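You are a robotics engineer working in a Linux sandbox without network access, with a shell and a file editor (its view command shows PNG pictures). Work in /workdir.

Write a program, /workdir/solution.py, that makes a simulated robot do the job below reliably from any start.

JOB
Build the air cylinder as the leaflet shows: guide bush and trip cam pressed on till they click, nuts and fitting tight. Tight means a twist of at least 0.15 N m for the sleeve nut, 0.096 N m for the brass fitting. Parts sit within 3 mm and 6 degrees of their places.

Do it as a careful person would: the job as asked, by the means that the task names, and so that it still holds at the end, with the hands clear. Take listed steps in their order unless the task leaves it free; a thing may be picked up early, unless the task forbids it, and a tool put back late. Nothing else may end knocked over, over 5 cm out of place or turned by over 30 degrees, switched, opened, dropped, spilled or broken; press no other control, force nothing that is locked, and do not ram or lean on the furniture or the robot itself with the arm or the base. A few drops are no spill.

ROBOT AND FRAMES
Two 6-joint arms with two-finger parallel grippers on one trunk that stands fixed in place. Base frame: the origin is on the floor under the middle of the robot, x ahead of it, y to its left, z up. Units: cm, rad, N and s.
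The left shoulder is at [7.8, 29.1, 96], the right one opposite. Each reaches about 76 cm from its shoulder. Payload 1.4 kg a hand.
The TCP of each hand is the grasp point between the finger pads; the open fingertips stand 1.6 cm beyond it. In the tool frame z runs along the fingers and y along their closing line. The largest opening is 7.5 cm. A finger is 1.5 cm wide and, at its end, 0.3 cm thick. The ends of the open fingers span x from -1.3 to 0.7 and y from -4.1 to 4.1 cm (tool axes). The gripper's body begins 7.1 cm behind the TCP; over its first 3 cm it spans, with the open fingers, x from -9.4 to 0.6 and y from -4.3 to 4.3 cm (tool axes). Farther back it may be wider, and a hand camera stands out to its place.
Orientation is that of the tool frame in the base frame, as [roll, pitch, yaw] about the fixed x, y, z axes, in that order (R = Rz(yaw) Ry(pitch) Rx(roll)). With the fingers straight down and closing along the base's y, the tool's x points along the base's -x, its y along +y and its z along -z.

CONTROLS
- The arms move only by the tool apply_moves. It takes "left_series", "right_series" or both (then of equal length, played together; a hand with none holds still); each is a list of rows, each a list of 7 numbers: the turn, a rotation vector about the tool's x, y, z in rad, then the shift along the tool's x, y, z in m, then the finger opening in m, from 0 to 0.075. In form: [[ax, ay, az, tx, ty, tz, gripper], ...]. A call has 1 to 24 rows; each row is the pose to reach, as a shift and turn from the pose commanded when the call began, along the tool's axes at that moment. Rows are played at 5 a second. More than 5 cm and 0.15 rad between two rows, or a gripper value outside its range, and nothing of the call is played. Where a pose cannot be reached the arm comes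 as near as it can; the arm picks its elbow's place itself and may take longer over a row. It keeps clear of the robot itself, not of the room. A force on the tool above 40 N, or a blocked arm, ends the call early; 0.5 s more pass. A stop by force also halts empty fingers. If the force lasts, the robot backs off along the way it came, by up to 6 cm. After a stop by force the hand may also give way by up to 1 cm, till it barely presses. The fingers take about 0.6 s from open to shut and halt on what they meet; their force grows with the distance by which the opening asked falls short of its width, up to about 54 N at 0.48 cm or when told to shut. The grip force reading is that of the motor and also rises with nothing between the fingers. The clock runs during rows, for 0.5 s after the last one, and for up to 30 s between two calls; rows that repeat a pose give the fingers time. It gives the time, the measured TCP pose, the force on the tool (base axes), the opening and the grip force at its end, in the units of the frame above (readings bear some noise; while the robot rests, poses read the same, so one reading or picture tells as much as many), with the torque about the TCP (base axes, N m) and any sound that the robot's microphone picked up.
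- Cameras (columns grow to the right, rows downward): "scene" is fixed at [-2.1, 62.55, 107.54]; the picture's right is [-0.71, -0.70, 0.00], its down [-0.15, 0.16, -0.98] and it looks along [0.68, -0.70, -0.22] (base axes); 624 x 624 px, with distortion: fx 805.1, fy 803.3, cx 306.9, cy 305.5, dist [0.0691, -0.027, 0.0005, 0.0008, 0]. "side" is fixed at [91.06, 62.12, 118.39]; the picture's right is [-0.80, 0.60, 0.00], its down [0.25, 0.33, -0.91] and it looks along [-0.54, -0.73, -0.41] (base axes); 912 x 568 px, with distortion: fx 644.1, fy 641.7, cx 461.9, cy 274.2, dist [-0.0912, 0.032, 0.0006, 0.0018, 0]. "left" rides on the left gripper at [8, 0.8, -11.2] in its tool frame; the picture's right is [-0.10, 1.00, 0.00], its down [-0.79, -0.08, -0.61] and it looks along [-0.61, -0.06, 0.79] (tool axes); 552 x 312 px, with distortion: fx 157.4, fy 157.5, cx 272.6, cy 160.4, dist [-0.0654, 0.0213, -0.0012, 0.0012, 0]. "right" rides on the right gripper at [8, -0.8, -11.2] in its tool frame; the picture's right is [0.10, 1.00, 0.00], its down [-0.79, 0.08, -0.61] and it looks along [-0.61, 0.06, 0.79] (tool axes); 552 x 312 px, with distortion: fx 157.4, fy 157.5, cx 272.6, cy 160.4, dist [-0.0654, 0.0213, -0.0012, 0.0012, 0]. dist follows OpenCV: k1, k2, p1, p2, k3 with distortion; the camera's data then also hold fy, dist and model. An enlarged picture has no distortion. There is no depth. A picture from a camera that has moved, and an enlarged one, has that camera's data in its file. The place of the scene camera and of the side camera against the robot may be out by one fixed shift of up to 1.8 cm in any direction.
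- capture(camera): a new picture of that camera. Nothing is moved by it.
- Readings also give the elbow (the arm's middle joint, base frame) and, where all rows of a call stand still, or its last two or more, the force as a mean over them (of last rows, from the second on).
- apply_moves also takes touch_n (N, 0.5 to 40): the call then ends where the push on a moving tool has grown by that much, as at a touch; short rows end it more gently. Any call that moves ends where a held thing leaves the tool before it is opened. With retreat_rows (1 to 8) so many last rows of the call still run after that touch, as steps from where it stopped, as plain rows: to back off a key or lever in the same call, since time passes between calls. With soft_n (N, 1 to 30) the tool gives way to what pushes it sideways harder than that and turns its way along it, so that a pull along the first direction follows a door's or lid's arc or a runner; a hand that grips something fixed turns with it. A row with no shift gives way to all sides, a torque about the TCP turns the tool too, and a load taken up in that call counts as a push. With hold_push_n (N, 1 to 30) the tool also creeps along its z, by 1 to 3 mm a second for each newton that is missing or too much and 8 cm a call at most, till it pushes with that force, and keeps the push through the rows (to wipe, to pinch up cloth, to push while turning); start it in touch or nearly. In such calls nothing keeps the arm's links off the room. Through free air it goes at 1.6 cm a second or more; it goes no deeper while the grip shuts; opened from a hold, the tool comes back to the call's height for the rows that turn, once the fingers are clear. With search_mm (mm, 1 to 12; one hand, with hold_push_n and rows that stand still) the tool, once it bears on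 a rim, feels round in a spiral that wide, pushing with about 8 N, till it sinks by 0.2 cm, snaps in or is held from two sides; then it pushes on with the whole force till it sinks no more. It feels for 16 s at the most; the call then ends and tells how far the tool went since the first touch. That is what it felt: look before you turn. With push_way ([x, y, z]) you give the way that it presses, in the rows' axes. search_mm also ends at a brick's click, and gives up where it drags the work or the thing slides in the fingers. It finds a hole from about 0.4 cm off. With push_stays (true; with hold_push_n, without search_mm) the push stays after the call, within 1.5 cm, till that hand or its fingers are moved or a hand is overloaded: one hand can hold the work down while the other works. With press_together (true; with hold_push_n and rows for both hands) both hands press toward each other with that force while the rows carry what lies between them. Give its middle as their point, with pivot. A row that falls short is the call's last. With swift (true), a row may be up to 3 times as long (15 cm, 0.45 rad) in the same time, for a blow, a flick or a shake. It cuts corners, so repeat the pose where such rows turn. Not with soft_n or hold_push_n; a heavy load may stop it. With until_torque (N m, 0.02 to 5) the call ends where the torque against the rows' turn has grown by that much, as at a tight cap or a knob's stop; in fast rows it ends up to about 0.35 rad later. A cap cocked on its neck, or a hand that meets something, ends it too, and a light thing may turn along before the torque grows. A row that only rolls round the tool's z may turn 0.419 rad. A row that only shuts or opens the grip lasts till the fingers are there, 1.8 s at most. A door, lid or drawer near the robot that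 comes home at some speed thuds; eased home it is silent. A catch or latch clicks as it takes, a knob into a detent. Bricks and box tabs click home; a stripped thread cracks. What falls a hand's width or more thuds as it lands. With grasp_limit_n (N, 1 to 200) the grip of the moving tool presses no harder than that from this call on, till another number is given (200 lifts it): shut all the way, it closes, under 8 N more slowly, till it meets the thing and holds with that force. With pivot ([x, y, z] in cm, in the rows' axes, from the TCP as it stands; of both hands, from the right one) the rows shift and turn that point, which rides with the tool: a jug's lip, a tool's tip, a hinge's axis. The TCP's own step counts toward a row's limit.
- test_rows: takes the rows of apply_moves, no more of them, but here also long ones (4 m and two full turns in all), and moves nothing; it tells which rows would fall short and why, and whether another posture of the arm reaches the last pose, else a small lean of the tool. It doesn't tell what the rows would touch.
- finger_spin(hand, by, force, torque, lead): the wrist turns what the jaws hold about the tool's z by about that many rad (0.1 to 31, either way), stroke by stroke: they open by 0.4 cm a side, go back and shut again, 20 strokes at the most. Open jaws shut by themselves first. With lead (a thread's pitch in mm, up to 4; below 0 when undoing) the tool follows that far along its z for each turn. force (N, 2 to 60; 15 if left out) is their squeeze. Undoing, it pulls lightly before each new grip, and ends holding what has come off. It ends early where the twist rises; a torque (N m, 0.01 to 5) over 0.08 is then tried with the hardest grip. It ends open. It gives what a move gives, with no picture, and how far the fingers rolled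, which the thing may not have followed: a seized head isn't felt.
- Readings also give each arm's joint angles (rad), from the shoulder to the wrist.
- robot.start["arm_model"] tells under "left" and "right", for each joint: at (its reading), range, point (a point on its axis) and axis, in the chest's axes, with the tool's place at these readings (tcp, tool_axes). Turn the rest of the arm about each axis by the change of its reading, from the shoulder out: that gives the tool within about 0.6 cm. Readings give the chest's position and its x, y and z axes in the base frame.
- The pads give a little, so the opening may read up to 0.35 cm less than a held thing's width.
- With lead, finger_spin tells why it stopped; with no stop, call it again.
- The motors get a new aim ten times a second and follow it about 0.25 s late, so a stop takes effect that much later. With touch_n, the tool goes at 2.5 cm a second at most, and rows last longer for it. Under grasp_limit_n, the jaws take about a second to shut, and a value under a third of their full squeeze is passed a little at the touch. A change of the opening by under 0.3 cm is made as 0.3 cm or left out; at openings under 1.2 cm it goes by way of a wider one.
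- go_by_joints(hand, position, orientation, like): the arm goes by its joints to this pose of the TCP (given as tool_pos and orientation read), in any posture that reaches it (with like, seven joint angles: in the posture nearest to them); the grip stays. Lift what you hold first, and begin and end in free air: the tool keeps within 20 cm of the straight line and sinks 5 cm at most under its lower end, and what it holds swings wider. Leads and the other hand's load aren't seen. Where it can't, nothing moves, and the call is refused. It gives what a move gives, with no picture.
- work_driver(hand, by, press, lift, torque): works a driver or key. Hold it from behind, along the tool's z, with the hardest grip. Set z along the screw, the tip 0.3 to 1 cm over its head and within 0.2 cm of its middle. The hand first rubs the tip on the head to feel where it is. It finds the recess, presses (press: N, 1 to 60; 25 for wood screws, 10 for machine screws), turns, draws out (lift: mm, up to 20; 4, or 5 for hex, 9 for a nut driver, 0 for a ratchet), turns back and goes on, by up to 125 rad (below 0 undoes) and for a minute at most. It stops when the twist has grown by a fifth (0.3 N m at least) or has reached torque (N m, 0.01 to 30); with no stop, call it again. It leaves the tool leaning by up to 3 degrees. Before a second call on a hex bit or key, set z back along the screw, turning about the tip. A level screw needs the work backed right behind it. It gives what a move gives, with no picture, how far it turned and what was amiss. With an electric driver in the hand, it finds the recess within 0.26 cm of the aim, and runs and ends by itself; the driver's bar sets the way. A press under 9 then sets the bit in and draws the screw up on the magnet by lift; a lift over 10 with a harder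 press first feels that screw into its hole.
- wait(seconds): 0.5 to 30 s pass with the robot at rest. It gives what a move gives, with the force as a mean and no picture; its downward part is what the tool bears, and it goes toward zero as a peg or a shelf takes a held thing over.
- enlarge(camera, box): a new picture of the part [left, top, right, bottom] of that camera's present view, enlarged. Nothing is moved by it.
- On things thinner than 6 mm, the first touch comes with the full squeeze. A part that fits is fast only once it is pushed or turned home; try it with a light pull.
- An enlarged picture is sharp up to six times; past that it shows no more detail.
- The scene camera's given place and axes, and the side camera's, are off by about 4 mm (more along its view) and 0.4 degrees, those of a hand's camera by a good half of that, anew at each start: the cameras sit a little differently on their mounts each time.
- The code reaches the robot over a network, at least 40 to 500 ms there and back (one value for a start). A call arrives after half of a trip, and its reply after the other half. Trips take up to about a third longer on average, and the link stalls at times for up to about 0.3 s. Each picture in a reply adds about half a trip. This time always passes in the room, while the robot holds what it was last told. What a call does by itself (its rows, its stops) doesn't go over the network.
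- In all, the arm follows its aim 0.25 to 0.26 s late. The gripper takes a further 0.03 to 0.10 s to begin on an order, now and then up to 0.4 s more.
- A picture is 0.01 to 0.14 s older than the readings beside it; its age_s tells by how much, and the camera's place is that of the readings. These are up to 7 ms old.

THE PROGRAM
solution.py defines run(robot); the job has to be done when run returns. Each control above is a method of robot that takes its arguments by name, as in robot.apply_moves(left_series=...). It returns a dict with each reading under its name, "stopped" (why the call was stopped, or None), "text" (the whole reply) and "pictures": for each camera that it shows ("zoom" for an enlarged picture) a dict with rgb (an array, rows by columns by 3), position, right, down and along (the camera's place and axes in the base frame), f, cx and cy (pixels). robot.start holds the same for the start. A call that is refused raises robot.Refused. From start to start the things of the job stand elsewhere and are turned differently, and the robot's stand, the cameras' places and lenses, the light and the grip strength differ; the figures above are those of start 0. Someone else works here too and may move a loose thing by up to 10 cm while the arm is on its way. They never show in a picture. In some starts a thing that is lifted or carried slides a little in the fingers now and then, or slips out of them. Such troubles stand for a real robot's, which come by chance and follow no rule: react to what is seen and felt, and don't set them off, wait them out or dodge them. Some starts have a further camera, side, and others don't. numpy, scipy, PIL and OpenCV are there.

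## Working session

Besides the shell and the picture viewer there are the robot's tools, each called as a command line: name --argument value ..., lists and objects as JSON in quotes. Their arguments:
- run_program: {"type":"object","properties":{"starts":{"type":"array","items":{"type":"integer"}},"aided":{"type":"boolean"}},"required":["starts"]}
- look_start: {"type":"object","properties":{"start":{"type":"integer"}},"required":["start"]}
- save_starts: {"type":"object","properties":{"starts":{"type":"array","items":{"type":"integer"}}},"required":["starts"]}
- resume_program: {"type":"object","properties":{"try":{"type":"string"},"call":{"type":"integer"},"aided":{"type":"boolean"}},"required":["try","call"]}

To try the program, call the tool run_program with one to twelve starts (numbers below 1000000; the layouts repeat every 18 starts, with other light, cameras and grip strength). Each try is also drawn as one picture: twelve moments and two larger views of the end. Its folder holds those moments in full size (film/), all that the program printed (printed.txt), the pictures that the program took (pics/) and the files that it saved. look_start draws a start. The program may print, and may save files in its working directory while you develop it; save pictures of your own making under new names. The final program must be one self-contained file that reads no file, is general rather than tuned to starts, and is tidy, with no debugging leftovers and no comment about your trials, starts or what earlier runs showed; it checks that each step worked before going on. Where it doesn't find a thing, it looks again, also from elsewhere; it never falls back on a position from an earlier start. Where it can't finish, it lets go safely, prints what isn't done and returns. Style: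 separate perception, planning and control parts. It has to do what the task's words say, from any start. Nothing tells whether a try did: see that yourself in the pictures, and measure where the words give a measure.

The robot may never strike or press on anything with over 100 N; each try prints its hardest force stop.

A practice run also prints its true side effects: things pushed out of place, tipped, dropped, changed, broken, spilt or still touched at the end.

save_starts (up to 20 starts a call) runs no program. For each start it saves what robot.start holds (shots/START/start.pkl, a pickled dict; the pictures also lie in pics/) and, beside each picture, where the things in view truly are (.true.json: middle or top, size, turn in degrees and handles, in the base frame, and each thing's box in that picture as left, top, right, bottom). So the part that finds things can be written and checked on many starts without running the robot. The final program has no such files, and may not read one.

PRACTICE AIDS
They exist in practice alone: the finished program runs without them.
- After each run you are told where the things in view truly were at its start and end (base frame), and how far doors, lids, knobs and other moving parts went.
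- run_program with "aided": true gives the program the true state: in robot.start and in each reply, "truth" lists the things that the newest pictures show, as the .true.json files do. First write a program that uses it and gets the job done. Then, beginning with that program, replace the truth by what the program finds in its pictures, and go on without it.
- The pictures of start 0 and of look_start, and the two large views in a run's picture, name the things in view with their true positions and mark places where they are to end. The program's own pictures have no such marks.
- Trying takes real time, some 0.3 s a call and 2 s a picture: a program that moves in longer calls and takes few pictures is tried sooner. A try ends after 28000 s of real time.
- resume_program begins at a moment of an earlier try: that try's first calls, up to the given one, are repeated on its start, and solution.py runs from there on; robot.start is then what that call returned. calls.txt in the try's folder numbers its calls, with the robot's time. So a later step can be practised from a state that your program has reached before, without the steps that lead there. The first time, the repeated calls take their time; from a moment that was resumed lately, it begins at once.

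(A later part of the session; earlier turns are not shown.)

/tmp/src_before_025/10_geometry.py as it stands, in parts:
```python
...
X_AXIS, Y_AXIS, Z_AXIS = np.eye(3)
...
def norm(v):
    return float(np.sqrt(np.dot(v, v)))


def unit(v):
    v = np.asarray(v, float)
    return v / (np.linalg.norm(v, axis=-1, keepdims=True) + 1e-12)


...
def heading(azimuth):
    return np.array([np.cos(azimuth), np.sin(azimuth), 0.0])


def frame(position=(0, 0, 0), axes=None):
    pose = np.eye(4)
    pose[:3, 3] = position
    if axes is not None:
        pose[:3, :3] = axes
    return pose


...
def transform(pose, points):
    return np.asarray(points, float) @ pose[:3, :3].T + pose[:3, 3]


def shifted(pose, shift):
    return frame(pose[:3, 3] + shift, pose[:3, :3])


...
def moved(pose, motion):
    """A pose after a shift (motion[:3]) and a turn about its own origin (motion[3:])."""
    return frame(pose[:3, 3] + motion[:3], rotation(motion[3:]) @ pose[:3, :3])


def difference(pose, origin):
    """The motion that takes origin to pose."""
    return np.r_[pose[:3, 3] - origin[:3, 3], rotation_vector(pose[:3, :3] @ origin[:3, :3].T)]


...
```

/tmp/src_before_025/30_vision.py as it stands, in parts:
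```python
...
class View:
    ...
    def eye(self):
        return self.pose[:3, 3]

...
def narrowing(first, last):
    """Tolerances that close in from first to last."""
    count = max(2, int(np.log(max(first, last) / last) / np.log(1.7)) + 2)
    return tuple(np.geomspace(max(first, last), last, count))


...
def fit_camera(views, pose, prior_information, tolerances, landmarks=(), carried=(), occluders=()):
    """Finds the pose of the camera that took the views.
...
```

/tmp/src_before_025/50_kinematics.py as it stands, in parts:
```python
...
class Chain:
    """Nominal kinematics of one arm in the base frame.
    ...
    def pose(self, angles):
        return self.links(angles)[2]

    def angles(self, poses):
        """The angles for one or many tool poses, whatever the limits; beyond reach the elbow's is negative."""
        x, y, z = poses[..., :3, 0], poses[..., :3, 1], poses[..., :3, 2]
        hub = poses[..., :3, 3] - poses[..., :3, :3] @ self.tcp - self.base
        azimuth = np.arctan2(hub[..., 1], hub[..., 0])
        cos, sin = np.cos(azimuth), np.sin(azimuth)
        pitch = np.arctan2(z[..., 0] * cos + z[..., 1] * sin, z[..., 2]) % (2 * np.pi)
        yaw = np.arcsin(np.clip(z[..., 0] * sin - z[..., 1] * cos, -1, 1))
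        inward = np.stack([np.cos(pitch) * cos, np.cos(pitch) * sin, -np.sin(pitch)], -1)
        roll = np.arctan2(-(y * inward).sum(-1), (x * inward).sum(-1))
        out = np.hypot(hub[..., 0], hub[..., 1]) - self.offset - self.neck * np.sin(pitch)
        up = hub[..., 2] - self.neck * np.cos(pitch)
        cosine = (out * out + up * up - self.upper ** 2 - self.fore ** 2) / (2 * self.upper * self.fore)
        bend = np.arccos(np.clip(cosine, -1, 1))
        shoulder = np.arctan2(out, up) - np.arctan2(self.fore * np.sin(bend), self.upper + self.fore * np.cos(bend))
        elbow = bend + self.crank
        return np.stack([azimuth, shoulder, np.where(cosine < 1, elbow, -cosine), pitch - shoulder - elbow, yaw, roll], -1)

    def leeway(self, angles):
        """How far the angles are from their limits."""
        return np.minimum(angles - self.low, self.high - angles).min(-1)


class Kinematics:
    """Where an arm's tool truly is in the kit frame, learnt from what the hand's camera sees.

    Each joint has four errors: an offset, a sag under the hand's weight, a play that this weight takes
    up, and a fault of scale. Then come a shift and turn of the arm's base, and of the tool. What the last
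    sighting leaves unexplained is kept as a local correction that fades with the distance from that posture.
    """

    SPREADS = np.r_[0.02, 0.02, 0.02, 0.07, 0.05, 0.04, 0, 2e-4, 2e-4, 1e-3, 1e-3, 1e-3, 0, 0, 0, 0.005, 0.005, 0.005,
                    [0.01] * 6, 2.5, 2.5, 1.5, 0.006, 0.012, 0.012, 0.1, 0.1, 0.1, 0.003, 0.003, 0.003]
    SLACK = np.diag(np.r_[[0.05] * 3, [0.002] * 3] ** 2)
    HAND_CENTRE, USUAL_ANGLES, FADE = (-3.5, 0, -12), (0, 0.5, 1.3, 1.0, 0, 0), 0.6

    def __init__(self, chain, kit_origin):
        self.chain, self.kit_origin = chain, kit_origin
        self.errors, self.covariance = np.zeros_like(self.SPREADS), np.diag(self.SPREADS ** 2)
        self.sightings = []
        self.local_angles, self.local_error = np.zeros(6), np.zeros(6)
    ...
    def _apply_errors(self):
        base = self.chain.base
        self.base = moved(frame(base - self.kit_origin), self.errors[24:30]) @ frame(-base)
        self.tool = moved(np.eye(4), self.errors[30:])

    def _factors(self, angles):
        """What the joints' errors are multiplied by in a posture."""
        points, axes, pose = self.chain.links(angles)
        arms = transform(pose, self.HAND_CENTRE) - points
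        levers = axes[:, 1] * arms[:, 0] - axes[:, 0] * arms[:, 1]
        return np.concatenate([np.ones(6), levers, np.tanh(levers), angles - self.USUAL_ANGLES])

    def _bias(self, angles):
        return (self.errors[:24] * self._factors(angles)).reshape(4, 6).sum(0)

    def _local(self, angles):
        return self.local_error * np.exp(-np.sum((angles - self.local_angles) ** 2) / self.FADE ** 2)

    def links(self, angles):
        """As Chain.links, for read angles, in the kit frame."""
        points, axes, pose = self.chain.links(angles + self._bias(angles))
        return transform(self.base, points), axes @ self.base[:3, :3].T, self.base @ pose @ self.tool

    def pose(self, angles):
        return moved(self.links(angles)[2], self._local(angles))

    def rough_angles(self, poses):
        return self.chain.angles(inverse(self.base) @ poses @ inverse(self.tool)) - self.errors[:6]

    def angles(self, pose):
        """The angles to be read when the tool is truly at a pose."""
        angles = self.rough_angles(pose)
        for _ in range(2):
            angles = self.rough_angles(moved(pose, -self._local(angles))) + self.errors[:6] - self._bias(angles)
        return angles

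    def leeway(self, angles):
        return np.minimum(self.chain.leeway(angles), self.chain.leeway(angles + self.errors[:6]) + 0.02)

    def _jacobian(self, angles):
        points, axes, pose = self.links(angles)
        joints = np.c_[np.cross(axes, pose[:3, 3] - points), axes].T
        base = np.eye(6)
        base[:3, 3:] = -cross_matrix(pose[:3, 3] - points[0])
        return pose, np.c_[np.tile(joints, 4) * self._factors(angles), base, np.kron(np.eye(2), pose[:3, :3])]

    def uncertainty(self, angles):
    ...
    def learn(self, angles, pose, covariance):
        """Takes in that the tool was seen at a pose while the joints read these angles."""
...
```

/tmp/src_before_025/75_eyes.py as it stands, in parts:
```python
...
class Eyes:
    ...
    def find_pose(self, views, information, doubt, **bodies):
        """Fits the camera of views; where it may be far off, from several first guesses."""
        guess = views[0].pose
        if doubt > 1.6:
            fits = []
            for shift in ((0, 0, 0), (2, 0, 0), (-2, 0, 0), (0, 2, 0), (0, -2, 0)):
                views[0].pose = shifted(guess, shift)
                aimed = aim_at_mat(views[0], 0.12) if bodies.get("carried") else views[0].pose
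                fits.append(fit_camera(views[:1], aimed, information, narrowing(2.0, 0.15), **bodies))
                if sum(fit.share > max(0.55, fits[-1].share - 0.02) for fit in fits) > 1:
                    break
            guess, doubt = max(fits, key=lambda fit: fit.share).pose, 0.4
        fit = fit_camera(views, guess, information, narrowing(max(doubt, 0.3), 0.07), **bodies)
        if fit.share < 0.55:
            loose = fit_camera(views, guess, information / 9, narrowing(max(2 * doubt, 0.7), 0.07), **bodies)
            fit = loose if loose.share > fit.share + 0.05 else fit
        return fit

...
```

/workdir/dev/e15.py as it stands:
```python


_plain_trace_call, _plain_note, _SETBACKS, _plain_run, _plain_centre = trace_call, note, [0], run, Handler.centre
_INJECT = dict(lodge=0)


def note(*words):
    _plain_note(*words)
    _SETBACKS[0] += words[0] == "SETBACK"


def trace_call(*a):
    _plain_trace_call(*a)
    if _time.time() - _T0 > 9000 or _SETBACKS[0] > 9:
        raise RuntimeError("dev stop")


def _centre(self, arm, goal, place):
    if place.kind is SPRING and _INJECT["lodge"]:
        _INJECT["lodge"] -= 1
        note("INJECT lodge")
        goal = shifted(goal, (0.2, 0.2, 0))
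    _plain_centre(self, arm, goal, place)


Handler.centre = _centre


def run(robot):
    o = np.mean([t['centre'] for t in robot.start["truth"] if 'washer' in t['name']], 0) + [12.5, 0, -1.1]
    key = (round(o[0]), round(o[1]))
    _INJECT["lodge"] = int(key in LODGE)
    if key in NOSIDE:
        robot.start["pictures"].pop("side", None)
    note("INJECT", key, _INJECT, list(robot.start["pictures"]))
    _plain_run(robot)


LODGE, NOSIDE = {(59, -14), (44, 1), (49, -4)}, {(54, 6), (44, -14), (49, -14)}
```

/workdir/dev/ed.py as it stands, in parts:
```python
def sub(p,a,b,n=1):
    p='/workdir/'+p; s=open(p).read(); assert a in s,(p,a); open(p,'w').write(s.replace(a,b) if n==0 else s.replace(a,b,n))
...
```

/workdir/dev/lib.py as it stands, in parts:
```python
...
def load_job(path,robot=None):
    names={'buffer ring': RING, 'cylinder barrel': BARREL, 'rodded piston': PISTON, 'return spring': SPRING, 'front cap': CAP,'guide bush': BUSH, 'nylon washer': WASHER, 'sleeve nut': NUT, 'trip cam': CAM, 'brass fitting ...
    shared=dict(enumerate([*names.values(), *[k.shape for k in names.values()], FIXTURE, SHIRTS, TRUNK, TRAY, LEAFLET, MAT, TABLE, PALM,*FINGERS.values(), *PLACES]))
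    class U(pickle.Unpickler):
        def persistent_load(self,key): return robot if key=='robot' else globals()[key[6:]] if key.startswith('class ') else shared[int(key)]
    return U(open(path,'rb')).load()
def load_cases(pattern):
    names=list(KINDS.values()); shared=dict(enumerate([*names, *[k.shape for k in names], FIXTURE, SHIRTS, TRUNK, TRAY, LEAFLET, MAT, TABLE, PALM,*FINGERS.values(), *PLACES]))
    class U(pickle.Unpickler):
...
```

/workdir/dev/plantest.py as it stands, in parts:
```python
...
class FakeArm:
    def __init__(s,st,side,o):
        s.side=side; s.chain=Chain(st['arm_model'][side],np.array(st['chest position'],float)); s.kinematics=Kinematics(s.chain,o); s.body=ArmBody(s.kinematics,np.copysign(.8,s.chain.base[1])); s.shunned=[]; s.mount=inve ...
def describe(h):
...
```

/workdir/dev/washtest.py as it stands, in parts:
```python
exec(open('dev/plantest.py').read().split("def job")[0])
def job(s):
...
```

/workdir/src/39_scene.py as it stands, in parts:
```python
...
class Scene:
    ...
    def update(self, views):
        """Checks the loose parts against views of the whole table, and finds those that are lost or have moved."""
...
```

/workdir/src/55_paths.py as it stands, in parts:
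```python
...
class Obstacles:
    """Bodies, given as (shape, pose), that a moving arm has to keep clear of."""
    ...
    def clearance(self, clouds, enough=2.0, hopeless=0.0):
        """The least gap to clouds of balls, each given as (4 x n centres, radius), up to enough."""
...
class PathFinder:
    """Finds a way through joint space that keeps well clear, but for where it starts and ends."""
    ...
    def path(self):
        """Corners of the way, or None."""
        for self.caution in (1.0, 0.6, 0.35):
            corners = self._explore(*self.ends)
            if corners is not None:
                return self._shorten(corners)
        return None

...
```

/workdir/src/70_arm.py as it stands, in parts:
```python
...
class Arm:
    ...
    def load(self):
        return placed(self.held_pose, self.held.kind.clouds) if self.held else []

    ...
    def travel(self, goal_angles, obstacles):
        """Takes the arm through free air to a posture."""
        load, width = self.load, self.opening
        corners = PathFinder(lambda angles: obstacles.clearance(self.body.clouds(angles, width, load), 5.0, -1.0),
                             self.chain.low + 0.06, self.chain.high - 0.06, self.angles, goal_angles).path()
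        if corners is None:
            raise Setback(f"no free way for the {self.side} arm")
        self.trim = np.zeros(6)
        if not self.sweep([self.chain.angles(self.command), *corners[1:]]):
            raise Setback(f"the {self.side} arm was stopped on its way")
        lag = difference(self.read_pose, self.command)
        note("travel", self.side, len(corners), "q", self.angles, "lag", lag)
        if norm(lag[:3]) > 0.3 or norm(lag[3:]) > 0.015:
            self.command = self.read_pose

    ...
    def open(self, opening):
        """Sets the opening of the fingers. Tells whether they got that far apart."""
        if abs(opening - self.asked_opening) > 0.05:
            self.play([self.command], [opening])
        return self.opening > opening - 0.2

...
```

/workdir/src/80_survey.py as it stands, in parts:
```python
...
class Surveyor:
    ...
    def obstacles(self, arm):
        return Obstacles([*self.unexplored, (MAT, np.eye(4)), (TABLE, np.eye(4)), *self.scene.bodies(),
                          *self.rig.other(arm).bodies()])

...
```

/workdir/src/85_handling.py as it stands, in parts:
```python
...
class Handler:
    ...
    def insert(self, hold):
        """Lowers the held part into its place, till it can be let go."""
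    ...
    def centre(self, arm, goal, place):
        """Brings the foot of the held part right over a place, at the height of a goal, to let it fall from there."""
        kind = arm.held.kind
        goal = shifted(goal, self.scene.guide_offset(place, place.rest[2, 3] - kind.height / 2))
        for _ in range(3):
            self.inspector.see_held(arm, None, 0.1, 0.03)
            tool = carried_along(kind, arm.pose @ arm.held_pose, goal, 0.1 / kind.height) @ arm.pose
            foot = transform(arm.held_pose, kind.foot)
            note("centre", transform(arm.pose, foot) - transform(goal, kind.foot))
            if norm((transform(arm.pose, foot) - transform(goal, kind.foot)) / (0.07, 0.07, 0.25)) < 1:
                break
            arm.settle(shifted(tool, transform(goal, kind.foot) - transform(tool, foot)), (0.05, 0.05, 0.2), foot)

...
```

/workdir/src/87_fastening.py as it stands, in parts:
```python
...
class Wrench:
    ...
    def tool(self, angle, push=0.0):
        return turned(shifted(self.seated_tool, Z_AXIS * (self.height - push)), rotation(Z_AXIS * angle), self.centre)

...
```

```bash
cd /workdir && export OMP_NUM_THREADS=1 OPENBLAS_NUM_THREADS=1; cat > /tmp/kfit2.py <<'EOF'
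exec(open('/workdir/dev/lib.py').read())
class K2(Kinematics):
    SPREADS=np.r_[Kinematics.SPREADS,0.1]
    def _apply_errors(s):
        base=s.chain.base; s.base=moved(frame(base-s.kit_origin),s.errors[24:30])@frame(-base); s.tool=moved(np.eye(4),s.errors[30:36])
    def way(s,angles,points): return -unit(points[3]-points[1])/max(angles[2]-s.chain.crank,0.25)**2
    def links(s,angles):
        p,a,T=Kinematics.links(s,angles); return p,a,shifted(T,s.errors[36]*s.way(angles,p))
    def _jacobian(s,angles):
        T,J=Kinematics._jacobian(s,angles); return T,np.c_[J,np.r_[s.way(angles,s.links(angles)[0]),0,0,0]]
def fit(cls,c,k,x):
    ch=Chain.__new__(Chain); ch.__dict__.update(c); K=cls(ch,k)
    for _ in range(5):
        I,pull=np.eye(len(K.errors)),-K.errors/np.maximum(K.SPREADS,1e-9)
        for a,p,w in x:
            e,J=K._jacobian(a); J=J*K.SPREADS; m=difference(p,e); w=w/max(1,np.sqrt(m@w@m/50)) if _>1 else w
            I+=J.T@w@J; pull+=J.T@w@m
        K.errors=K.errors+K.SPREADS*np.linalg.solve(I,pull); K._apply_errors()
    K.sd=np.sqrt(np.diag(np.linalg.inv(I)))*K.SPREADS
    K.res=np.array([difference(p,K.links(a)[2]) for a,p,w in x]); return K
for r,s,c,k,o,e,x in pickle.load(open('/tmp/sight_all.pkl','rb')):
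    if len(x)<12 or r<'024': continue
    A,B=fit(Kinematics,c,k,x),fit(K2,c,k,x); rms=lambda K:np.sqrt((K.res[:,:3]**2).sum(1).mean())
    print(r,s[0],len(x),'minbend %.2f'%(min(q[0][2] for q in x)-0.24),'k %.3f+-%.3f'%(B.errors[36],B.sd[36]),'rms %.3f %.3f'%(rms(A),rms(B)),'off',B.errors[:6],'base',(B.errors[24:27]-(k-o)).round(2))
EOF
python3 /tmp/kfit2.py
```

```text
024_start36 l 54 minbend 0.35 k -0.012+-0.008 rms 0.115 0.115 off [-0.008  0.012 -0.002  0.003 -0.033 -0.027] base [-0.08 -0.17 -0.23]
024_start36 r 52 minbend 0.41 k 0.025+-0.009 rms 0.092 0.089 off [-0.001 -0.004  0.001 -0.019  0.    -0.04 ] base [-0.38  0.25 -0.11]
024_start38 l 33 minbend 0.41 k 0.068+-0.010 rms 0.106 0.094 off [ 0.005  0.012  0.007 -0.113 -0.003 -0.021] base [-2.69 -0.22  0.37]
024_start39 l 25 minbend 0.66 k -0.034+-0.037 rms 0.064 0.063 off [ 0.002  0.006  0.006 -0.029 -0.002  0.034] base [-0.66 -0.16 -0.12]
024_start39 r 48 minbend 0.62 k -0.019+-0.019 rms 0.071 0.071 off [ 0.     0.002  0.004 -0.004 -0.007  0.026] base [ 0.01 -0.22 -0.09]
024_start42 l 48 minbend 0.52 k 0.012+-0.015 rms 0.090 0.089 off [0.003 0.009 0.    0.017 0.014 0.073] base [ 0.52 -0.34 -0.23]
024_start42 r 42 minbend 0.37 k 0.009+-0.009 rms 0.118 0.117 off [-0.003  0.    -0.01  -0.007  0.     0.029] base [-0.33  0.04 -0.14]
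024_start45 l 25 minbend 0.35 k 0.017+-0.007 rms 0.086 0.083 off [-0.007  0.008  0.001 -0.076 -0.04   0.004] base [-1.68 -0.32  0.17]
024_start45 r 55 minbend 0.42 k 0.080+-0.008 rms 0.120 0.095 off [-0.003  0.023  0.007  0.07  -0.01  -0.006] base [ 1.88 -0.13 -0.15]
024_start47 l 34 minbend 0.37 k 0.026+-0.010 rms 0.086 0.084 off [ 0.002  0.011  0.006 -0.065  0.005 -0.034] base [-1.4   0.09  0.24]
024_start47 r 57 minbend 0.39 k 0.005+-0.008 rms 0.097 0.097 off [-0.01   0.015  0.     0.037 -0.056 -0.05 ] base [ 0.85 -0.36 -0.31]
024_start48 l 43 minbend 0.28 k 0.017+-0.005 rms 0.103 0.100 off [-0.014  0.013 -0.005  0.049 -0.047  0.048] base [ 1.12 -0.21 -0.34]
024_start48 r 40 minbend 0.40 k 0.027+-0.012 rms 0.104 0.103 off [ 0.002  0.013  0.003  0.026  0.015 -0.008] base [ 0.67  0.19 -0.27]
024_start49 l 13 minbend 0.40 k 0.000+-0.018 rms 0.089 0.089 off [ 0.003 -0.002 -0.001  0.017  0.007  0.004] base [ 0.45 -0.08 -0.05]
024_start49 r 83 minbend 0.30 k 0.012+-0.005 rms 0.102 0.101 off [ 0.003  0.009 -0.001  0.041 -0.003  0.027] base [ 0.94 -0.23 -0.34]
024_start51 l 18 minbend 0.26 k 0.003+-0.005 rms 0.066 0.066 off [-0.001  0.     0.01  -0.01  -0.004  0.019] base [0.08 0.01 0.11]
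024_start62 l 14 minbend 0.47 k 0.008+-0.030 rms 0.054 0.053 off [ 0.004  0.012  0.006 -0.032  0.001  0.088] base [-0.73 -0.47  0.04]
024_start62 r 47 minbend 0.40 k -0.001+-0.011 rms 0.073 0.073 off [ 0.003 -0.001 -0.    -0.005  0.015 -0.005] base [-0.11  0.1  -0.06]
024_start70 l 34 minbend 0.31 k 0.001+-0.006 rms 0.086 0.086 off [-0.002  0.004  0.005 -0.034 -0.006 -0.03 ] base [-0.74  0.09 -0.07]
024_start70 r 45 minbend 0.34 k 0.006+-0.007 rms 0.092 0.092 off [ 0.003  0.009  0.005 -0.001  0.018 -0.034] base [ 0.19  0.25 -0.17]
```

```bash
cd /workdir && export OMP_NUM_THREADS=1 OPENBLAS_NUM_THREADS=1; cat > /tmp/fix3.py <<'EOF'
import sys; sys.path.insert(0,'/workdir/dev')
from ed import *
K='src/50_kinematics.py'
sub(K,'''    up, and a fault of scale. Then come a shift and turn of the arm's base, and of the tool. What the last
    sighting leaves unexplained is kept as a local correction that fades with the distance from that posture.
''','''    up, and a fault of scale. Then come a shift and turn of the arm's base and of the tool, and a shortfall
    that grows as the elbow straightens, the more so the larger the wrist's offset is. What the last sighting
    leaves unexplained is kept as a local correction that fades with the distance from that posture.
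''')
sub(K,'0.1, 0.1, 0.1, 0.003, 0.003, 0.003]','0.1, 0.1, 0.1, 0.003, 0.003, 0.003, 0.015]')
sub(K,'''        self.tool = moved(np.eye(4), self.errors[30:])
''','''        self.tool = moved(np.eye(4), self.errors[30:36])
        self.shortfall = 9 * self.errors[3] ** 2 + self.errors[36]
        self.least_elbow = self.chain.crank + (max(self.shortfall, 0) / 6.45) ** 0.25 + 0.11
''')
sub(K,'''    def _local(self, angles):''','''    def _stretch(self, angles):
        """What the shortfall is multiplied by in a posture, as a motion of the tool."""
        bend = max(angles[2] - self.chain.crank, 0.28)
        lean = angles[1] + bend / 2
        return -np.r_[np.sin(lean) * heading(angles[0]) + np.cos(lean) * Z_AXIS, 0, 0, 0] / bend ** 2

    def _local(self, angles):''')
sub(K,'''        return transform(self.base, points), axes @ self.base[:3, :3].T, self.base @ pose @ self.tool
''','''        pose = shifted(self.base @ pose @ self.tool, self.shortfall * self._stretch(angles)[:3])
        return transform(self.base, points), axes @ self.base[:3, :3].T, pose
''')
sub(K,'''        for _ in range(2):
            angles = self.rough_angles(moved(pose, -self._local(angles))) + self.errors[:6] - self._bias(angles)
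''','''        for _ in range(3):
            aim = moved(pose, -self._local(angles) - self.shortfall * self._stretch(angles))
            angles = self.rough_angles(aim) + self.errors[:6] - self._bias(angles)
''')
sub(K,'''        return np.minimum(self.chain.leeway(angles), self.chain.leeway(angles + self.errors[:6]) + 0.02)
''','''        return np.min([self.chain.leeway(angles), self.chain.leeway(angles + self.errors[:6]) + 0.02,
                       angles[..., 2] - self.least_elbow], 0)
''')
sub(K,'''        return pose, np.c_[np.tile(joints, 4) * self._factors(angles), base, np.kron(np.eye(2), pose[:3, :3])]
''','''        return pose, np.c_[np.tile(joints, 4) * self._factors(angles), base, np.kron(np.eye(2), pose[:3, :3]),
                           self._stretch(angles)]
''')
sub('src/75_eyes.py','''        if fit.share < 0.55:
            loose = fit_camera(views, guess, information / 9, narrowing(max(2 * doubt, 0.7), 0.07), **bodies)
            fit = loose if loose.share > fit.share + 0.05 else fit
''','''        for enough, looseness, tolerance in ((0.55, 9, max(2 * doubt, 0.7)), (0.48, 100, 1.5)):
            if fit.share < enough:
                loose = fit_camera(views, guess, information / looseness, narrowing(tolerance, 0.07), **bodies)
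                fit = loose if loose.share > fit.share + 0.05 * np.log10(looseness) else fit
''')
sub('dev/lib.py','''    return U(open(path,'rb')).load()
def load_cases''','''    out=U(open(path,'rb')).load()
    for a in out[0].rig.arms:
        k=a.kinematics
        if len(k.errors)==36:
            k.errors=np.r_[k.errors,0]; k.covariance=np.pad(k.covariance,(0,1)); k._apply_errors()
            if k.sightings: s=k.sightings[-1]; k.learn(s[0],s[1],np.linalg.inv(s[2])-k.SLACK)
    out[0].inspector.last_views=[]
    return out
def load_cases''')
EOF
python3 /tmp/fix3.py; cat > /tmp/kfit3.py <<'EOF'
exec(open('/workdir/dev/lib.py').read())
for r,s,c,k,o,e,x in pickle.load(open('/tmp/sight_all.pkl','rb')):
    if len(x)<12 or r<'024': continue
    ch=Chain.__new__(Chain); ch.__dict__.update(c); K=Kinematics(ch,k); res=[]
    for i,(a,p,w) in enumerate(x):
        if i>5: res.append((a[2]-.24,difference(p,K.pose(a))[:3]@heading(a[0]),norm(difference(p,K.pose(a))[:3]),norm(difference(K.pose(K.angles(p)),p)[:3])))
        K.learn(a,p,np.linalg.inv(w)-K.SLACK)
    res=np.array(res); low=res[res[:,0]<0.55]
    print(r,s[0],'k %.3f least %.2f'%(K.shortfall,K.least_elbow),'rms %.3f'%np.sqrt((res[:,2]**2).mean()),'inv max %.3f'%res[:,3].max(),[tuple(l[:2].round(2).tolist()) for l in low])
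EOF
python3 /tmp/kfit3.py | cut -c1-220
```

```text
024_start36 l k -0.012 least 0.35 rms 0.157 inv max 0.000 [(0.35, -0.09)]
024_start36 r k 0.017 least 0.58 rms 0.109 inv max 0.000 [(0.41, -0.09), (0.43, -0.12)]
024_start38 l k 0.084 least 0.69 rms 0.143 inv max 0.106 [(0.53, 0.45), (0.53, 0.0), (0.41, 0.12), (0.44, -0.14)]
024_start39 l k 0.002 least 0.48 rms 0.092 inv max 0.000 []
024_start39 r k -0.007 least 0.35 rms 0.085 inv max 0.000 []
024_start42 l k 0.006 least 0.52 rms 0.109 inv max 0.000 [(0.54, 0.01), (0.52, 0.02)]
024_start42 r k 0.008 least 0.54 rms 0.130 inv max 0.000 [(0.54, -0.03), (0.37, -0.0), (0.53, -0.02)]
024_start45 l k 0.023 least 0.60 rms 0.150 inv max 0.000 [(0.4, 0.03), (0.54, -0.03)]
024_start45 r k 0.073 least 0.68 rms 0.122 inv max 0.001 [(0.43, -0.17), (0.5, 0.02), (0.47, -0.0), (0.42, -0.37)]
024_start47 l k 0.031 least 0.61 rms 0.113 inv max 0.001 [(0.37, 0.04), (0.47, -0.03)]
024_start47 r k 0.007 least 0.53 rms 0.109 inv max 0.000 [(0.39, 0.02), (0.53, 0.01), (0.44, -0.02), (0.49, -0.0)]
024_start48 l k 0.020 least 0.59 rms 0.111 inv max 0.006 [(0.52, -0.02), (0.51, -0.05), (0.28, -0.06)]
024_start48 r k 0.019 least 0.58 rms 0.115 inv max 0.000 [(0.4, -0.03)]
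024_start49 l k 0.000 least 0.44 rms 0.235 inv max 0.000 [(0.4, 0.02)]
024_start49 r k 0.011 least 0.56 rms 0.110 inv max 0.003 [(0.47, 0.01), (0.3, 0.0), (0.53, 0.04)]
024_start51 l k 0.003 least 0.50 rms 0.101 inv max 0.000 [(0.47, 0.01), (0.36, -0.02), (0.54, -0.01), (0.35, 0.02), (0.26, -0.03)]
024_start62 l k 0.009 least 0.54 rms 0.101 inv max 0.000 []
024_start62 r k -0.001 least 0.35 rms 0.087 inv max 0.000 []
024_start70 l k 0.004 least 0.50 rms 0.104 inv max 0.000 [(0.31, -0.03), (0.38, -0.03)]
024_start70 r k 0.006 least 0.53 rms 0.109 inv max 0.000 [(0.34, -0.1), (0.44, -0.02)]
```

```bash
cd /workdir && export OMP_NUM_THREADS=1 OPENBLAS_NUM_THREADS=1; sed -n '/^def patch\|^class Mock/,$p' dev/mock.py | sed -n '60,140p' | cut -c1-260; time timeout 500 python3 dev/mock.py 0.1 3 15
```

```text
            if norm(d[:3])>5*k or norm(d[3:])>.15*k or not 0<=r[6]<=.075: s.events.append('REFUSED %s %s'%(d,r[6])); raise s.Refused('row too long')
        extra={}; s.t+=0.5
        if len(rows)>8 and not s.held[h] and s.rng.random()<s.faults/3 and s.surveys:
            t=min((t for t in s.things if not t.place),key=lambda t:norm(t.pose[:3,3]+s.o-poses[-1][:3,3]),default=None)
            if t and norm(t.pose[:3,3]-s.tool(h)[:3,3])>15 and norm(t.pose[:3,3]+s.o-poses[-1][:3,3])<12 and not perched(t): s.scatter(t,t.pose[:3,3],s.rng.choice([1,7])); s.events.append('moved '+t.kind.name); note('EVENT',s.events[-1])
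        for i,(p,r) in enumerate(zip(poses,rows)):
            s.t+=0.2; before=s.at[h]; s.cmd[h]=p; q=s.chain[h].angles(p)
            if s.chain[h].leeway(q)<0: extra[h+' hand out of reach']=''; s.events.append('REACH %s'%q.round(2)); s.cmd[h]=before; continue
            s.at[h]=p
            for t in s.things:
                if t.place and t.place.travel and not t.place.twist and not s.held[h] and s.w[h]<1.7:
                    tips=transform(shifted(before,-s.o),[(-.6,0,1.6),(.49,0,1.6)]); tip=tips[tips[:,2].argmin()]; top=t.pose[2,3]+t.kind.height/2
                    if norm(tips[:,:2].mean(0))<1 and abs(tip[2]-top-.1)<.35 and p[2,3]<before[2,3]-1e-3:
                        s.at[h]=before
                        if before[2,3]-p[2,3]>2.2 and not t.clicked: t.clicked=True; t.pose=t.place.pose; extra['heard']='snap'
            if r[6]*100>s.w[h]+.01:
                if s.held[h]: s.release(h)
                s.w[h]=r[6]*100
            elif not s.held[h] and r[6]*100<s.w[h]:
                if r[6]==0: s.open=s.w[h]; s.close(h); s.t+=.6
                else: s.w[h]=r[6]*100
            if s.held[h]:
                t,rel=s.held[h]; new=s.tool(h)@rel
                if t.place and t.place.twist:
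                    turn=-difference(p,before)[5]; t.height-=turn*PITCH/2/np.pi
                    if norm((new-t.place.pose)[:2,3])>.45: s.events.append('SIDE %.2f'%norm((new-t.place.pose)[:2,3]))
                    stop=t.height<0; t.height=max(t.height,0); t.pose=shifted(t.place.pose,Z_AXIS*t.height)
                    if until_torque and turn>0.01 and (stop or s.rng.random()<s.faults/10):
                        t.tight=max(t.tight,until_torque*stop); s.cmd[h]=p; return s.reply('stopped: the torque grew by the amount asked; the commanded pose is now the measured one')
                elif t.place:
                    sink=t.pose[2,3]-new[2,3]; s.at[h]=shifted(p,Z_AXIS*sink)
                    if sink>1.2 and not t.clicked: t.clicked=True; t.pose=t.place.pose; extra['heard']='snap'
                    if touch_n and sink*15>touch_n: s.cmd[h]=s.at[h]; return s.reply("stopped: the commanded pose now lies on the row's line",**extra)
                else:
                    for pl in PLACES:
                        foot,old=(transform(x,-Z_AXIS*t.kind.height/2) for x in(new,t.pose)); off=norm((foot-pl.rest[:3,3])[:2])
                        floor=pl.mouth if off>.17 and old[2]>pl.mouth-.01 else pl.rest[2,3]-t.kind.height/2
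                        if pl.kind is t.kind and off<.8 and foot[2]<floor:
                            s.at[h]=shifted(p,Z_AXIS*(floor-foot[2])); new=s.tool(h)@rel
                            if touch_n and (floor-foot[2])*15>touch_n: t.pose=new; s.cmd[h]=s.at[h]; return s.reply("stopped: the commanded pose now lies on the row's line")
                    t.pose=new; moving=norm(difference(p,before))>.05
                    if moving and s.rng.random()<s.faults/60:
                        s.release(h,True); s.w[h]=0; s.cmd[h]=p; s.events.append('drop '+t.kind.name); note('EVENT',s.events[-1]); return s.reply('stopped: the held thing left the tool; the commanded pose is now the measured one')
                    if moving and s.rng.random()<s.faults/40:
                        s.held[h]=t,moved(rel,s.rng.normal(size=6)*[.2,0,.2,0,.12,0]); s.events.append('slide '+t.kind.name); note('EVENT',s.events[-1])
            if i%2==0 or i==len(rows)-1:
                mine=s.held[h] and s.held[h][0]; q=s.chain[h].angles(s.at[h])
                load=placed(s.held[h][1],mine.kind.clouds) if mine and not mine.place and norm(mine.pose[:2,3])>9 else []
                clouds=s.body[h].clouds(q,s.w[h]+.1,load)
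                gap=Obstacles(s.room+[(MAT,np.eye(4)),(TABLE,np.eye(4))]+[(t.kind.shape,t.pose) for t in s.things if t is not mine]).clearance(clouds,0.1,-9)
                if gap<-.15:
                    allb=[(b,'room%d'%k) for k,b in enumerate(s.room+[(MAT,np.eye(4)),(TABLE,np.eye(4))])]+[((t.kind.shape,t.pose),t.kind.name) for t in s.things if t is not mine]
                    note('HIT',i,[(n,k,round(g,2)) for b,n in allb for k,c in enumerate(clouds) if (g:=Obstacles([b]).clearance([c],0.1,-9))<-.15],s.tool(h)[:3,3],mine and mine.pose[:3,3])
                if gap<-.15: s.hits[s.calls+1]=min(s.hits.get(s.calls+1,0),round(gap,2))
        return s.reply(**extra)
def find_kit(views): return W[0].o
def find_room(views,o): return W[0].room[2:]
def fit_mount(p,o,mount): return Fit(mount,None,1,1)
def find_pose(self,views,information,doubt,**b):
    w=W[0]; c=views[0].camera
    return Fit(w.tool(c)@w.mount[c] if c in w.mount else views[0].pose,np.diag([.03]*3+[.001]*3)**2,500,400)
Eyes.find_pose=find_pose
def nearest_pose(kind,t,pose):
    true=t.pose@FLIP if kind.reversible and t.pose[:3,2]@pose[:3,2]<0 else t.pose
    return carried_along(kind,pose,true)@pose
def refit(kind,pose,views,occluders,shift,turn,axes=None):
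    w=W[0]; t=min((t for t in w.things if t.kind is kind),key=lambda t:norm(t.pose[:3,3]-pose[:3,3])); true=nearest_pose(kind,t,pose); d=difference(true,pose)
    if norm(d[:3])<3*np.max(shift)+.1 and norm(d[3:])<3*np.max(turn)+.05 and w.rng.random()>w.faults/4:
        k=4 if w.rng.random()<w.faults else 1
        return Fit(moved(true,w.rng.normal(size=6)*([.03*k]*3+[.005]*3)),np.eye(6)*1e-4,300,200),0.85
    return Fit(pose,np.eye(6),300,50),0.3
class PartFinder:
    def __init__(s,views,bodies,perched=False): s.bodies,s.perched=list(bodies),perched
    def find(s,kind,count):
        P=[t.pose for t in W[0].things if t.kind is kind and perched(t)==s.perched and not any(b is kind.shape and norm(p[:3,3]-t.pose[:3,3])<1 for b,p in s.bodies) and W[0].rng.random()>W[0].faults/3][:count]
        s.bodies+=[(kind.shape,p) for p in P]; return P
def job(a):
    layout,faults=a; seed=int(os.environ.get('SEED',0))*100+layout
    os.makedirs('/tmp/mock',exist_ok=True); LOG[0]=open(f'/tmp/mock/{layout}.txt','w'); w=W[0]=Mock(layout,faults,seed); T0=time.time(); out=io.StringIO()
    try:
        with contextlib.redirect_stdout(out): run(w)
15 338s sim 2140s calls 1610 surveys 3 ok [] hits {468: -0.17} ['drop piston', 'moved piston', 'lodged', 'drop guide bush', 'perch washer', 'perch washer', 'perch washer', 'slide sleeve nut', 'moved trip cam'] 
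    the piston slipped out of the fingers. the guide bush slipped out of the fingers. The cylinder is built. 
3 398s sim 2025s calls 1614 surveys 3 ok [] hits {} ['slide buffer ring', 'slide piston', 'lodged', 'perch washer', 'perch washer', 'REACH [-2.71 -0.46  1.52  4.02 -0.53  2.52]', 'REACH [-2.71 -0.43  1.53  4.03 -0.53  2.53]', 'REACH [-2.7  -0.47  1.55  4.04 -0.54  2.55]', 'perch sleeve nut', 'perch sleeve nut', 'drop trip cam', 'slide trip cam'] 
    the piston is not where it should be. the right arm was stopped on its way. the trip cam slipped out of the fingers. the trip cam is not where it should be. The cylinder is built. 
real	6m38.870s
user	11m58.414s
sys	0m7.249s
```

```bash
cd /workdir && grep -n -B12 -A6 "stopped on its way" /tmp/mock/3.txt | cut -c1-220; grep -n "PLAN" /tmp/mock/3.txt | cut -c1-170; grep -n -B3 "HIT" /tmp/mock/15.txt | cut -c1-200
```

```text
603-1149 #960 hand right doubt 0.15 share 0.80 found 400 [-0.    -0.018  0.006  0.     0.    -0.001]
604-1150 #961 held sleeve nut merit 0.85 n 300 [-0.052  0.03   0.067 -0.     0.001 -0.001] 
605-1151 #962 settle right [-0.001  0.019 -0.   ]
606-1155 #967 hand right doubt 0.14 share 0.80 found 400 [-0.023  0.067 -0.     0.     0.     0.002]
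607-1155 #968 lying sleeve nut merit 0.85 [-0.085  0.069  0.021 -0.005  0.002  0.007] 
608-1155 #968 misfit sleeve nut 71.55 
609-1155 #968 PLAN sleeve nut 0.3 [r t30 l80 r2 c0.1 at [  4.9 -22.4   1.5]] [r t80 l80 r4 c0.2 at [-2.2 -2.2 15.7]]
610-1163 #971 travel right 3 q [ 0.413  0.877  1.533  0.958  0.48  -1.106] lag [ 0. -0.  0.  0. -0. -0.]
611-1163 #973 hand right doubt 0.14 share 0.80 found 400 [-0.005  0.07   0.     0.    -0.     0.002]
612-1164 #974 lying sleeve nut merit 0.85 [0.05  0.046 0.023 0.011 0.008 0.008] 
613-1166 #975 settle right [ 0.008 -0.069  0.07 ]
614-1167 #976 grip width 2.16 of 2.20 force 0
615:1179 #979 SETBACK the right arm was stopped on its way
616-1179 #979 FROM HAND sleeve nut goals [r t79 l80 r4 c0.2 at [-2.2 -2.2 15.7]]
617-1182 #980 travel right 3 q [ 0.295  0.024  2.551 -0.682 -0.99  -0.274] lag [0. 0. 0. 0. 0. 0.]
618-1183 #983 hand right doubt 0.19 share 0.80 found 400 [ 0.029 -0.051 -0.001 -0.    -0.    -0.002]
619-1183 #985 held sleeve nut merit 0.85 n 300 [-0.135  0.09  -0.072  0.002  0.     0.007] 
620-1185 #989 hand right doubt 0.17 share 0.80 found 400 [-0.015  0.033 -0.    -0.     0.     0.001]
621-1186 #991 held sleeve nut merit 0.85 n 300 [ 0.021 -0.083 -0.008 -0.002  0.009 -0.001] 
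25:  42 #57 PLAN buffer ring 8.2 [r t14 l-15 r2 c0.0 at [-18.3  19.3   0.5]] [r t14 l-15 r2 c1.1 at [ 0.  -6.2  3.6]]
39:  67 #78 PLAN buffer ring 3.8 [r t47 l-47 r2 c1.5 at [ 0.  -6.3  3.7]] [r t47 l-47 r12 c2.3 at [0.  0.  4.6]]
68: 102 #118 PLAN barrel 2.2 [r t19 l20 r2 c0.0 at [11.6  3.   4.2]] [r t20 l20 r12 c1.9 at [0.  0.  8.9]]
90: 133 #158 PLAN piston 0.0 [l t19 l20 r6 c0.0 at [ 8.4 24.9  6.3]] [l t20 l20 r12 c0.0 at [ 0.   0.  10.4]]
148: 220 #256 PLAN piston 0.0 [l t19 l20 r6 c0.0 at [-7.7  3.6  6.2]] [l t20 l20 r12 c0.0 at [ 0.   0.  10.4]]
172: 255 #294 PLAN spring 3.3 [r t38 l70 r6 c0.1 at [-13.6  29.9   2.1]] [r t70 l70 r10 c2.9 at [ 0.   0.  10.8]]
218: 324 #365 PLAN front cap 0.4 [l t19 l20 r2 c0.0 at [-2.6 16.3  1.6]] [l t20 l20 r7 c0.4 at [ 0.   0.  12.8]]
239: 356 #395 PLAN guide bush 1.5 [r t20 l-20 r6 c0.0 at [-17.6   2.1   0.9]] [r t19 l-20 r5 c0.9 at [ 0.   0.  14.5]]
268: 417 #445 PLAN washer 2.5 [r t10 l10 r2 c1.1 at [-12.5   2.6   1.1]] [r t10 l10 r4 c1.2 at [ 2.2  2.2 14. ]]
289: 442 #479 PLAN washer 2.3 [r t0 l0 r2 c1.1 at [-12.5  -2.6   1.1]] [r t0 l0 r4 c1.1 at [ 2.2 -2.2 14. ]]
315: 477 #519 PLAN washer 1.9 [r t10 l10 r2 c0.5 at [ 2.3 -2.2 15. ]] [r t10 l10 r4 c1.2 at [ 2.2 -2.2 14. ]]
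344: 510 #562 PLAN washer 2.0 [r t9 l10 r2 c0.6 at [ 2.6 -2.4 15. ]] [r t10 l10 r4 c1.2 at [ 2.2 -2.2 14. ]]
367: 533 #596 PLAN washer 2.3 [r t0 l0 r2 c1.1 at [-12.5   7.8   1.1]] [r t0 l0 r4 c1.0 at [-2.2  2.2 14. ]]
388: 558 #626 PLAN washer 2.3 [r t10 l10 r2 c1.1 at [-12.5  -7.8   1.1]] [r t10 l10 r4 c1.1 at [-2.2 -2.2 14. ]]
410: 584 #661 PLAN sleeve nut 0.8 [r t19 l70 r2 c0.1 at [-7.7 -3.5  1.1]] [r t70 l70 r4 c0.5 at [ 2.2  2.2 15.7]]
466: 738 #743 PLAN sleeve nut 4.4 [r t0 l162 r4 c0.0 at [ 9.9 -6.5  1.1]] [r t0 l-180 r4 c0.1 at [ -7.  -16.5   1.1]]
479: 762 #765 PLAN sleeve nut 0.2 [r t29 l60 r2 c0.0 at [ -6.9 -16.7   1.1]] [r t59 l60 r4 c0.2 at [ 2.2 -2.2 15.7]]
534: 945 #849 PLAN sleeve nut 0.6 [l t29 l-60 r2 c0.1 at [-15.1 -20.5   1. ]] [l t59 l-60 r4 c0.3 at [-2.2  2.2 15.7]]
596:1127 #946 PLAN sleeve nut 6.8 [r t14 l-100 r16 c0.6 at [-20.8 -25.1   0.8]] [r t10 l-100 r2 c0.1 at [  5.  -22.5   1.5]]
609:1155 #968 PLAN sleeve nut 0.3 [r t30 l80 r2 c0.1 at [  4.9 -22.4   1.5]] [r t80 l80 r4 c0.2 at [-2.2 -2.2 15.7]]
636:1199 #1012 PLAN sleeve nut 0.1 [r t9 l10 r4 c0.0 at [-2.  -2.2 16.2]] [r t10 l10 r4 c0.1 at [-2.2 -2.2 15.7]]
663:1228 #1057 PLAN sleeve nut 0.1 [r t9 l10 r4 c0.0 at [-2.  -2.3 16.2]] [r t10 l10 r4 c0.1 at [-2.2 -2.2 15.7]]
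840:1673 #1341 PLAN trip cam 1.1 [r t19 l20 r2 c0.0 at [ -3.6 -23.4   1.2]] [r t20 l20 r2 c1.0 at [ 0.   0.  16.9]]
877:1743 #1420 PLAN trip cam 6.2 [l t15 l90 r16 c1.3 at [-6.7 -1.9  1.2]] [l t0 l90 r2 c0.1 at [-16.   15.    1.2]]
891:1775 #1443 PLAN trip cam 1.6 [l t30 l60 r2 c0.0 at [-16.   15.    1.2]] [l t59 l60 r2 c0.6 at [ 0.   0.  16.9]]
927:1835 #1507 PLAN brass fitting 3.9 [r t0 l-90 r2 c0.0 at [-16.5 -16.3   0.9]] [r t0 l-90 r2 c0.1 at [  5.  -22.5   0.9]]
940:1854 #1526 PLAN brass fitting 0.6 [r t40 l-50 r2 c0.1 at [  5.  -22.4   0.9]] [r t49 l-50 r4 c0.2 at [ 0.  -6.4  4.4]]
286- 422 #465 raised 0.85 against 0.85 -0.18873370885848995 -0.16992683410644527
287- 422 #465 lying guide bush merit 0.85 [ 0.058  0.077 -0.011  0.009 -0.012  0.002] 
288- 427 #467 settle left [ 0.    -0.002  0.07 ]
289: 428 #467 HIT 0 [('room6', 7, -0.17)] [-0.345 30.103  0.956] [-0.29  30.428  0.091]
```

```bash
cd /workdir && export OMP_NUM_THREADS=1 OPENBLAS_NUM_THREADS=1; cat > /tmp/fix4.py <<'EOF'
import sys; sys.path.insert(0,'/workdir/dev')
from ed import *
sub('src/50_kinematics.py','''    def angles(self, poses):
        """The angles for one or many''','''    def outreach(self, angles):
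        """How far the wrist's hub is ahead of the first joint's axis, behind which the arm would swing round."""
        return self.offset + np.sin(np.cumsum(angles[1:4]) - [0, self.crank, 0]) @ [self.upper, self.fore, self.neck]

    def angles(self, poses):
        """The angles for one or many''')
sub('src/70_arm.py','''        load, width = self.load, self.opening
        corners = PathFinder(lambda angles: obstacles.clearance(self.body.clouds(angles, width, load), 5.0, -1.0),
                             self.chain.low + 0.06, self.chain.high - 0.06, self.angles, goal_angles).path()
''','''        def clearance(angles):
            clouds = self.body.clouds(angles, self.opening, self.load)
            return min(obstacles.clearance(clouds, 5.0, -1.0), self.chain.outreach(angles) - 1)

        corners = PathFinder(clearance, self.chain.low + 0.06, self.chain.high - 0.06, self.angles, goal_angles).path()
''')
sub('dev/plantest.py','''s.shunned=[]; s.mount''','''s.shunned=[]; D=float(os.environ.get('D',0)); s.kinematics.errors[3]=D; s.kinematics.errors[24]=24*D; s.kinematics._apply_errors(); s.mount''')
EOF
python3 /tmp/fix4.py; sed 's/^LODGE, NOSIDE = .*/LODGE, NOSIDE = set(), {(44, -4)}/' dev/e15.py > dev/e16.py; ./build.sh e16; cat > /tmp/park.py <<'EOF'
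exec(open('/workdir/dev/lib.py').read())
for r in ('024_start39','024_start36','024_start49'):
    job=load_job(glob.glob(f'runs/{r}/state_3_*')[0])[0]
    for arm in job.rig.arms:
        o=np.sign(arm.chain.base[1])
        for az in (0.2,0.7,1.3):
            print(r,arm.side,az,[(round(arm.chain.outreach(q),1),round(Obstacles([job.scene.room[2]]).clearance(arm.body.clouds(q,7.5),9,-9),1)) for sh,el in ((-0.5, 1.9), (-0.8, 1.7), (-0.4, 1.1)) for q in [np.array([o*az,sh,el,1.2,0,0])]],job.surveyor.parking[arm])
EOF
python3 /tmp/park.py; cat /tmp/ped3.py; timeout 300 python3 /tmp/ped3.py $(ls runs/024_start39/state_14_*) 14 "(0,)" 2>&1 | tail -5 | cut -c1-250
```

```text
024_start39 left 0.2 [(np.float64(16.3), 9), (np.float64(4.9), 9), (np.float64(9.9), 9)] [ 0.2 -0.4  1.1  1.2  0.   0. ]
024_start39 left 0.7 [(np.float64(16.3), 9), (np.float64(4.9), 9), (np.float64(9.9), 9)] [ 0.2 -0.4  1.1  1.2  0.   0. ]
024_start39 left 1.3 [(np.float64(16.3), 9), (np.float64(4.9), 4.4), (np.float64(9.9), 9)] [ 0.2 -0.4  1.1  1.2  0.   0. ]
024_start39 right 0.2 [(np.float64(16.3), 9), (np.float64(4.9), 9), (np.float64(9.9), 9)] [-0.2 -0.4  1.1  1.2  0.   0. ]
024_start39 right 0.7 [(np.float64(16.3), 9), (np.float64(4.9), 9), (np.float64(9.9), 9)] [-0.2 -0.4  1.1  1.2  0.   0. ]
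024_start39 right 1.3 [(np.float64(16.3), 9), (np.float64(4.9), 5.2), (np.float64(9.9), 9)] [-0.2 -0.4  1.1  1.2  0.   0. ]
024_start36 left 0.2 [(np.float64(16.3), 9), (np.float64(4.9), 9), (np.float64(9.9), 9)] [ 0.2 -0.4  1.1  1.2  0.   0. ]
024_start36 left 0.7 [(np.float64(16.3), 9), (np.float64(4.9), 9), (np.float64(9.9), 9)] [ 0.2 -0.4  1.1  1.2  0.   0. ]
024_start36 left 1.3 [(np.float64(16.3), 9), (np.float64(4.9), 4.1), (np.float64(9.9), 9)] [ 0.2 -0.4  1.1  1.2  0.   0. ]
024_start36 right 0.2 [(np.float64(16.3), 9), (np.float64(4.9), 9), (np.float64(9.9), 9)] [-0.2 -0.4  1.1  1.2  0.   0. ]
024_start36 right 0.7 [(np.float64(16.3), 9), (np.float64(4.9), 9), (np.float64(9.9), 9)] [-0.2 -0.4  1.1  1.2  0.   0. ]
024_start36 right 1.3 [(np.float64(16.3), 9), (np.float64(4.9), 4.9), (np.float64(9.9), 9)] [-0.2 -0.4  1.1  1.2  0.   0. ]
024_start49 left 0.2 [(np.float64(16.3), 9), (np.float64(4.9), 9), (np.float64(9.9), 9)] [ 0.2 -0.4  1.1  1.2  0.   0. ]
024_start49 left 0.7 [(np.float64(16.3), 9), (np.float64(4.9), 9), (np.float64(9.9), 9)] [ 0.2 -0.4  1.1  1.2  0.   0. ]
024_start49 left 1.3 [(np.float64(16.3), 9), (np.float64(4.9), 4.8), (np.float64(9.9), 9)] [ 0.2 -0.4  1.1  1.2  0.   0. ]
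024_start49 right 0.2 [(np.float64(16.3), 9), (np.float64(4.9), 9), (np.float64(9.9), 9)] [-0.2 -0.4  1.1  1.2  0.   0. ]
024_start49 right 0.7 [(np.float64(16.3), 9), (np.float64(4.9), 9), (np.float64(9.9), 9)] [-0.2 -0.4  1.1  1.2  0.   0. ]
024_start49 right 1.3 [(np.float64(16.3), 9), (np.float64(4.9), 4.8), (np.float64(9.9), 9)] [-0.2 -0.4  1.1  1.2  0.   0. ]
exec(open('/workdir/dev/lib.py').read())
import resource
def describe(h):
    g=inverse(h.station.pose)@h.tool; lean=np.degrees(np.arctan2(g[:3,2]@cross(g[:3,1],Z_AXIS),-g[2,2]))
    a=h.arm; q=a.kinematics.angles(h.tool)
    gs=[Obstacles([(TRUNK,np.eye(4))]).clearance(a.body.hand_clouds(a.chain.pose(a.kinematics.angles(shifted(h.tool,Z_AXIS*r))),h.opening),9,-9) for r in np.linspace(0,h.rise,8)]
    return '[%s t%d l%d r%.0f c%.1f at %s tilt %d z %s gap %.1f]'%(h.arm.side[0],np.degrees(np.arccos(-h.tool[2,2])),round(lean),h.rise,h.cost,h.station.pose[:3,3].round(1),np.degrees(np.arccos(h.station.pose[2,2])),h.tool[:3,2].round(1),min(gs))
def note(*a): pass
job=load_job(sys.argv[1])[0]; sc=job.scene; place=PLACES[int(sys.argv[2])-1]
part=min([p for p in sc.loose() if p.kind is place.kind],key=lambda p:norm(p.pose[:3,3]-place.pose[:3,3])); print(part.pose, sc.room[2][1][:3,3], job.surveyor.kit_origin)
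for m in eval(sys.argv[3]):
    K=Shape().add_box((-7-m,16.3+m),(-43,43),(79.4-m,85.7+m))
    for y in(1,-1): K.add_round([(4.0,85.7),(4.0,101)],(7.8,29.1*y))
    t0=time.time(); C=Carriage(place,job.rig.arms,sc.bodies(part)+[(K,sc.room[2][1])]); h=C.first_move(part.pose)
    print(m,'%.0fs'%(time.time()-t0),resource.getrusage(resource.RUSAGE_SELF).ru_maxrss//1000,'MB',h and ' | '.join(describe(a)+' > '+describe(b) for a,b in C.log),flush=True)
[[  0.156  -0.4    -0.903 -20.819]
 [ -0.088  -0.916   0.39  -25.055]
 [ -0.984   0.019  -0.178   0.525]
 [  0.      0.      0.      1.   ]] [-39.508   4.22  -74.676] [39. -3. 75.]
0 57s 276 MB [r t14 l-100 r16 c0.6 at [-20.8 -25.1   0.8] tilt 100 z [-0.1 -0.2 -1. ] gap 1.0] > [r t10 l-100 r2 c0.1 at [  5.  -22.5   1.5] tilt 110 z [ 0.  -0.2 -1. ] gap 9.0] | [r t30 l80 r2 c0.1 at [  5.  -22.5   1.5] tilt 110 z [-0.  -0.5 -0.9] 
```

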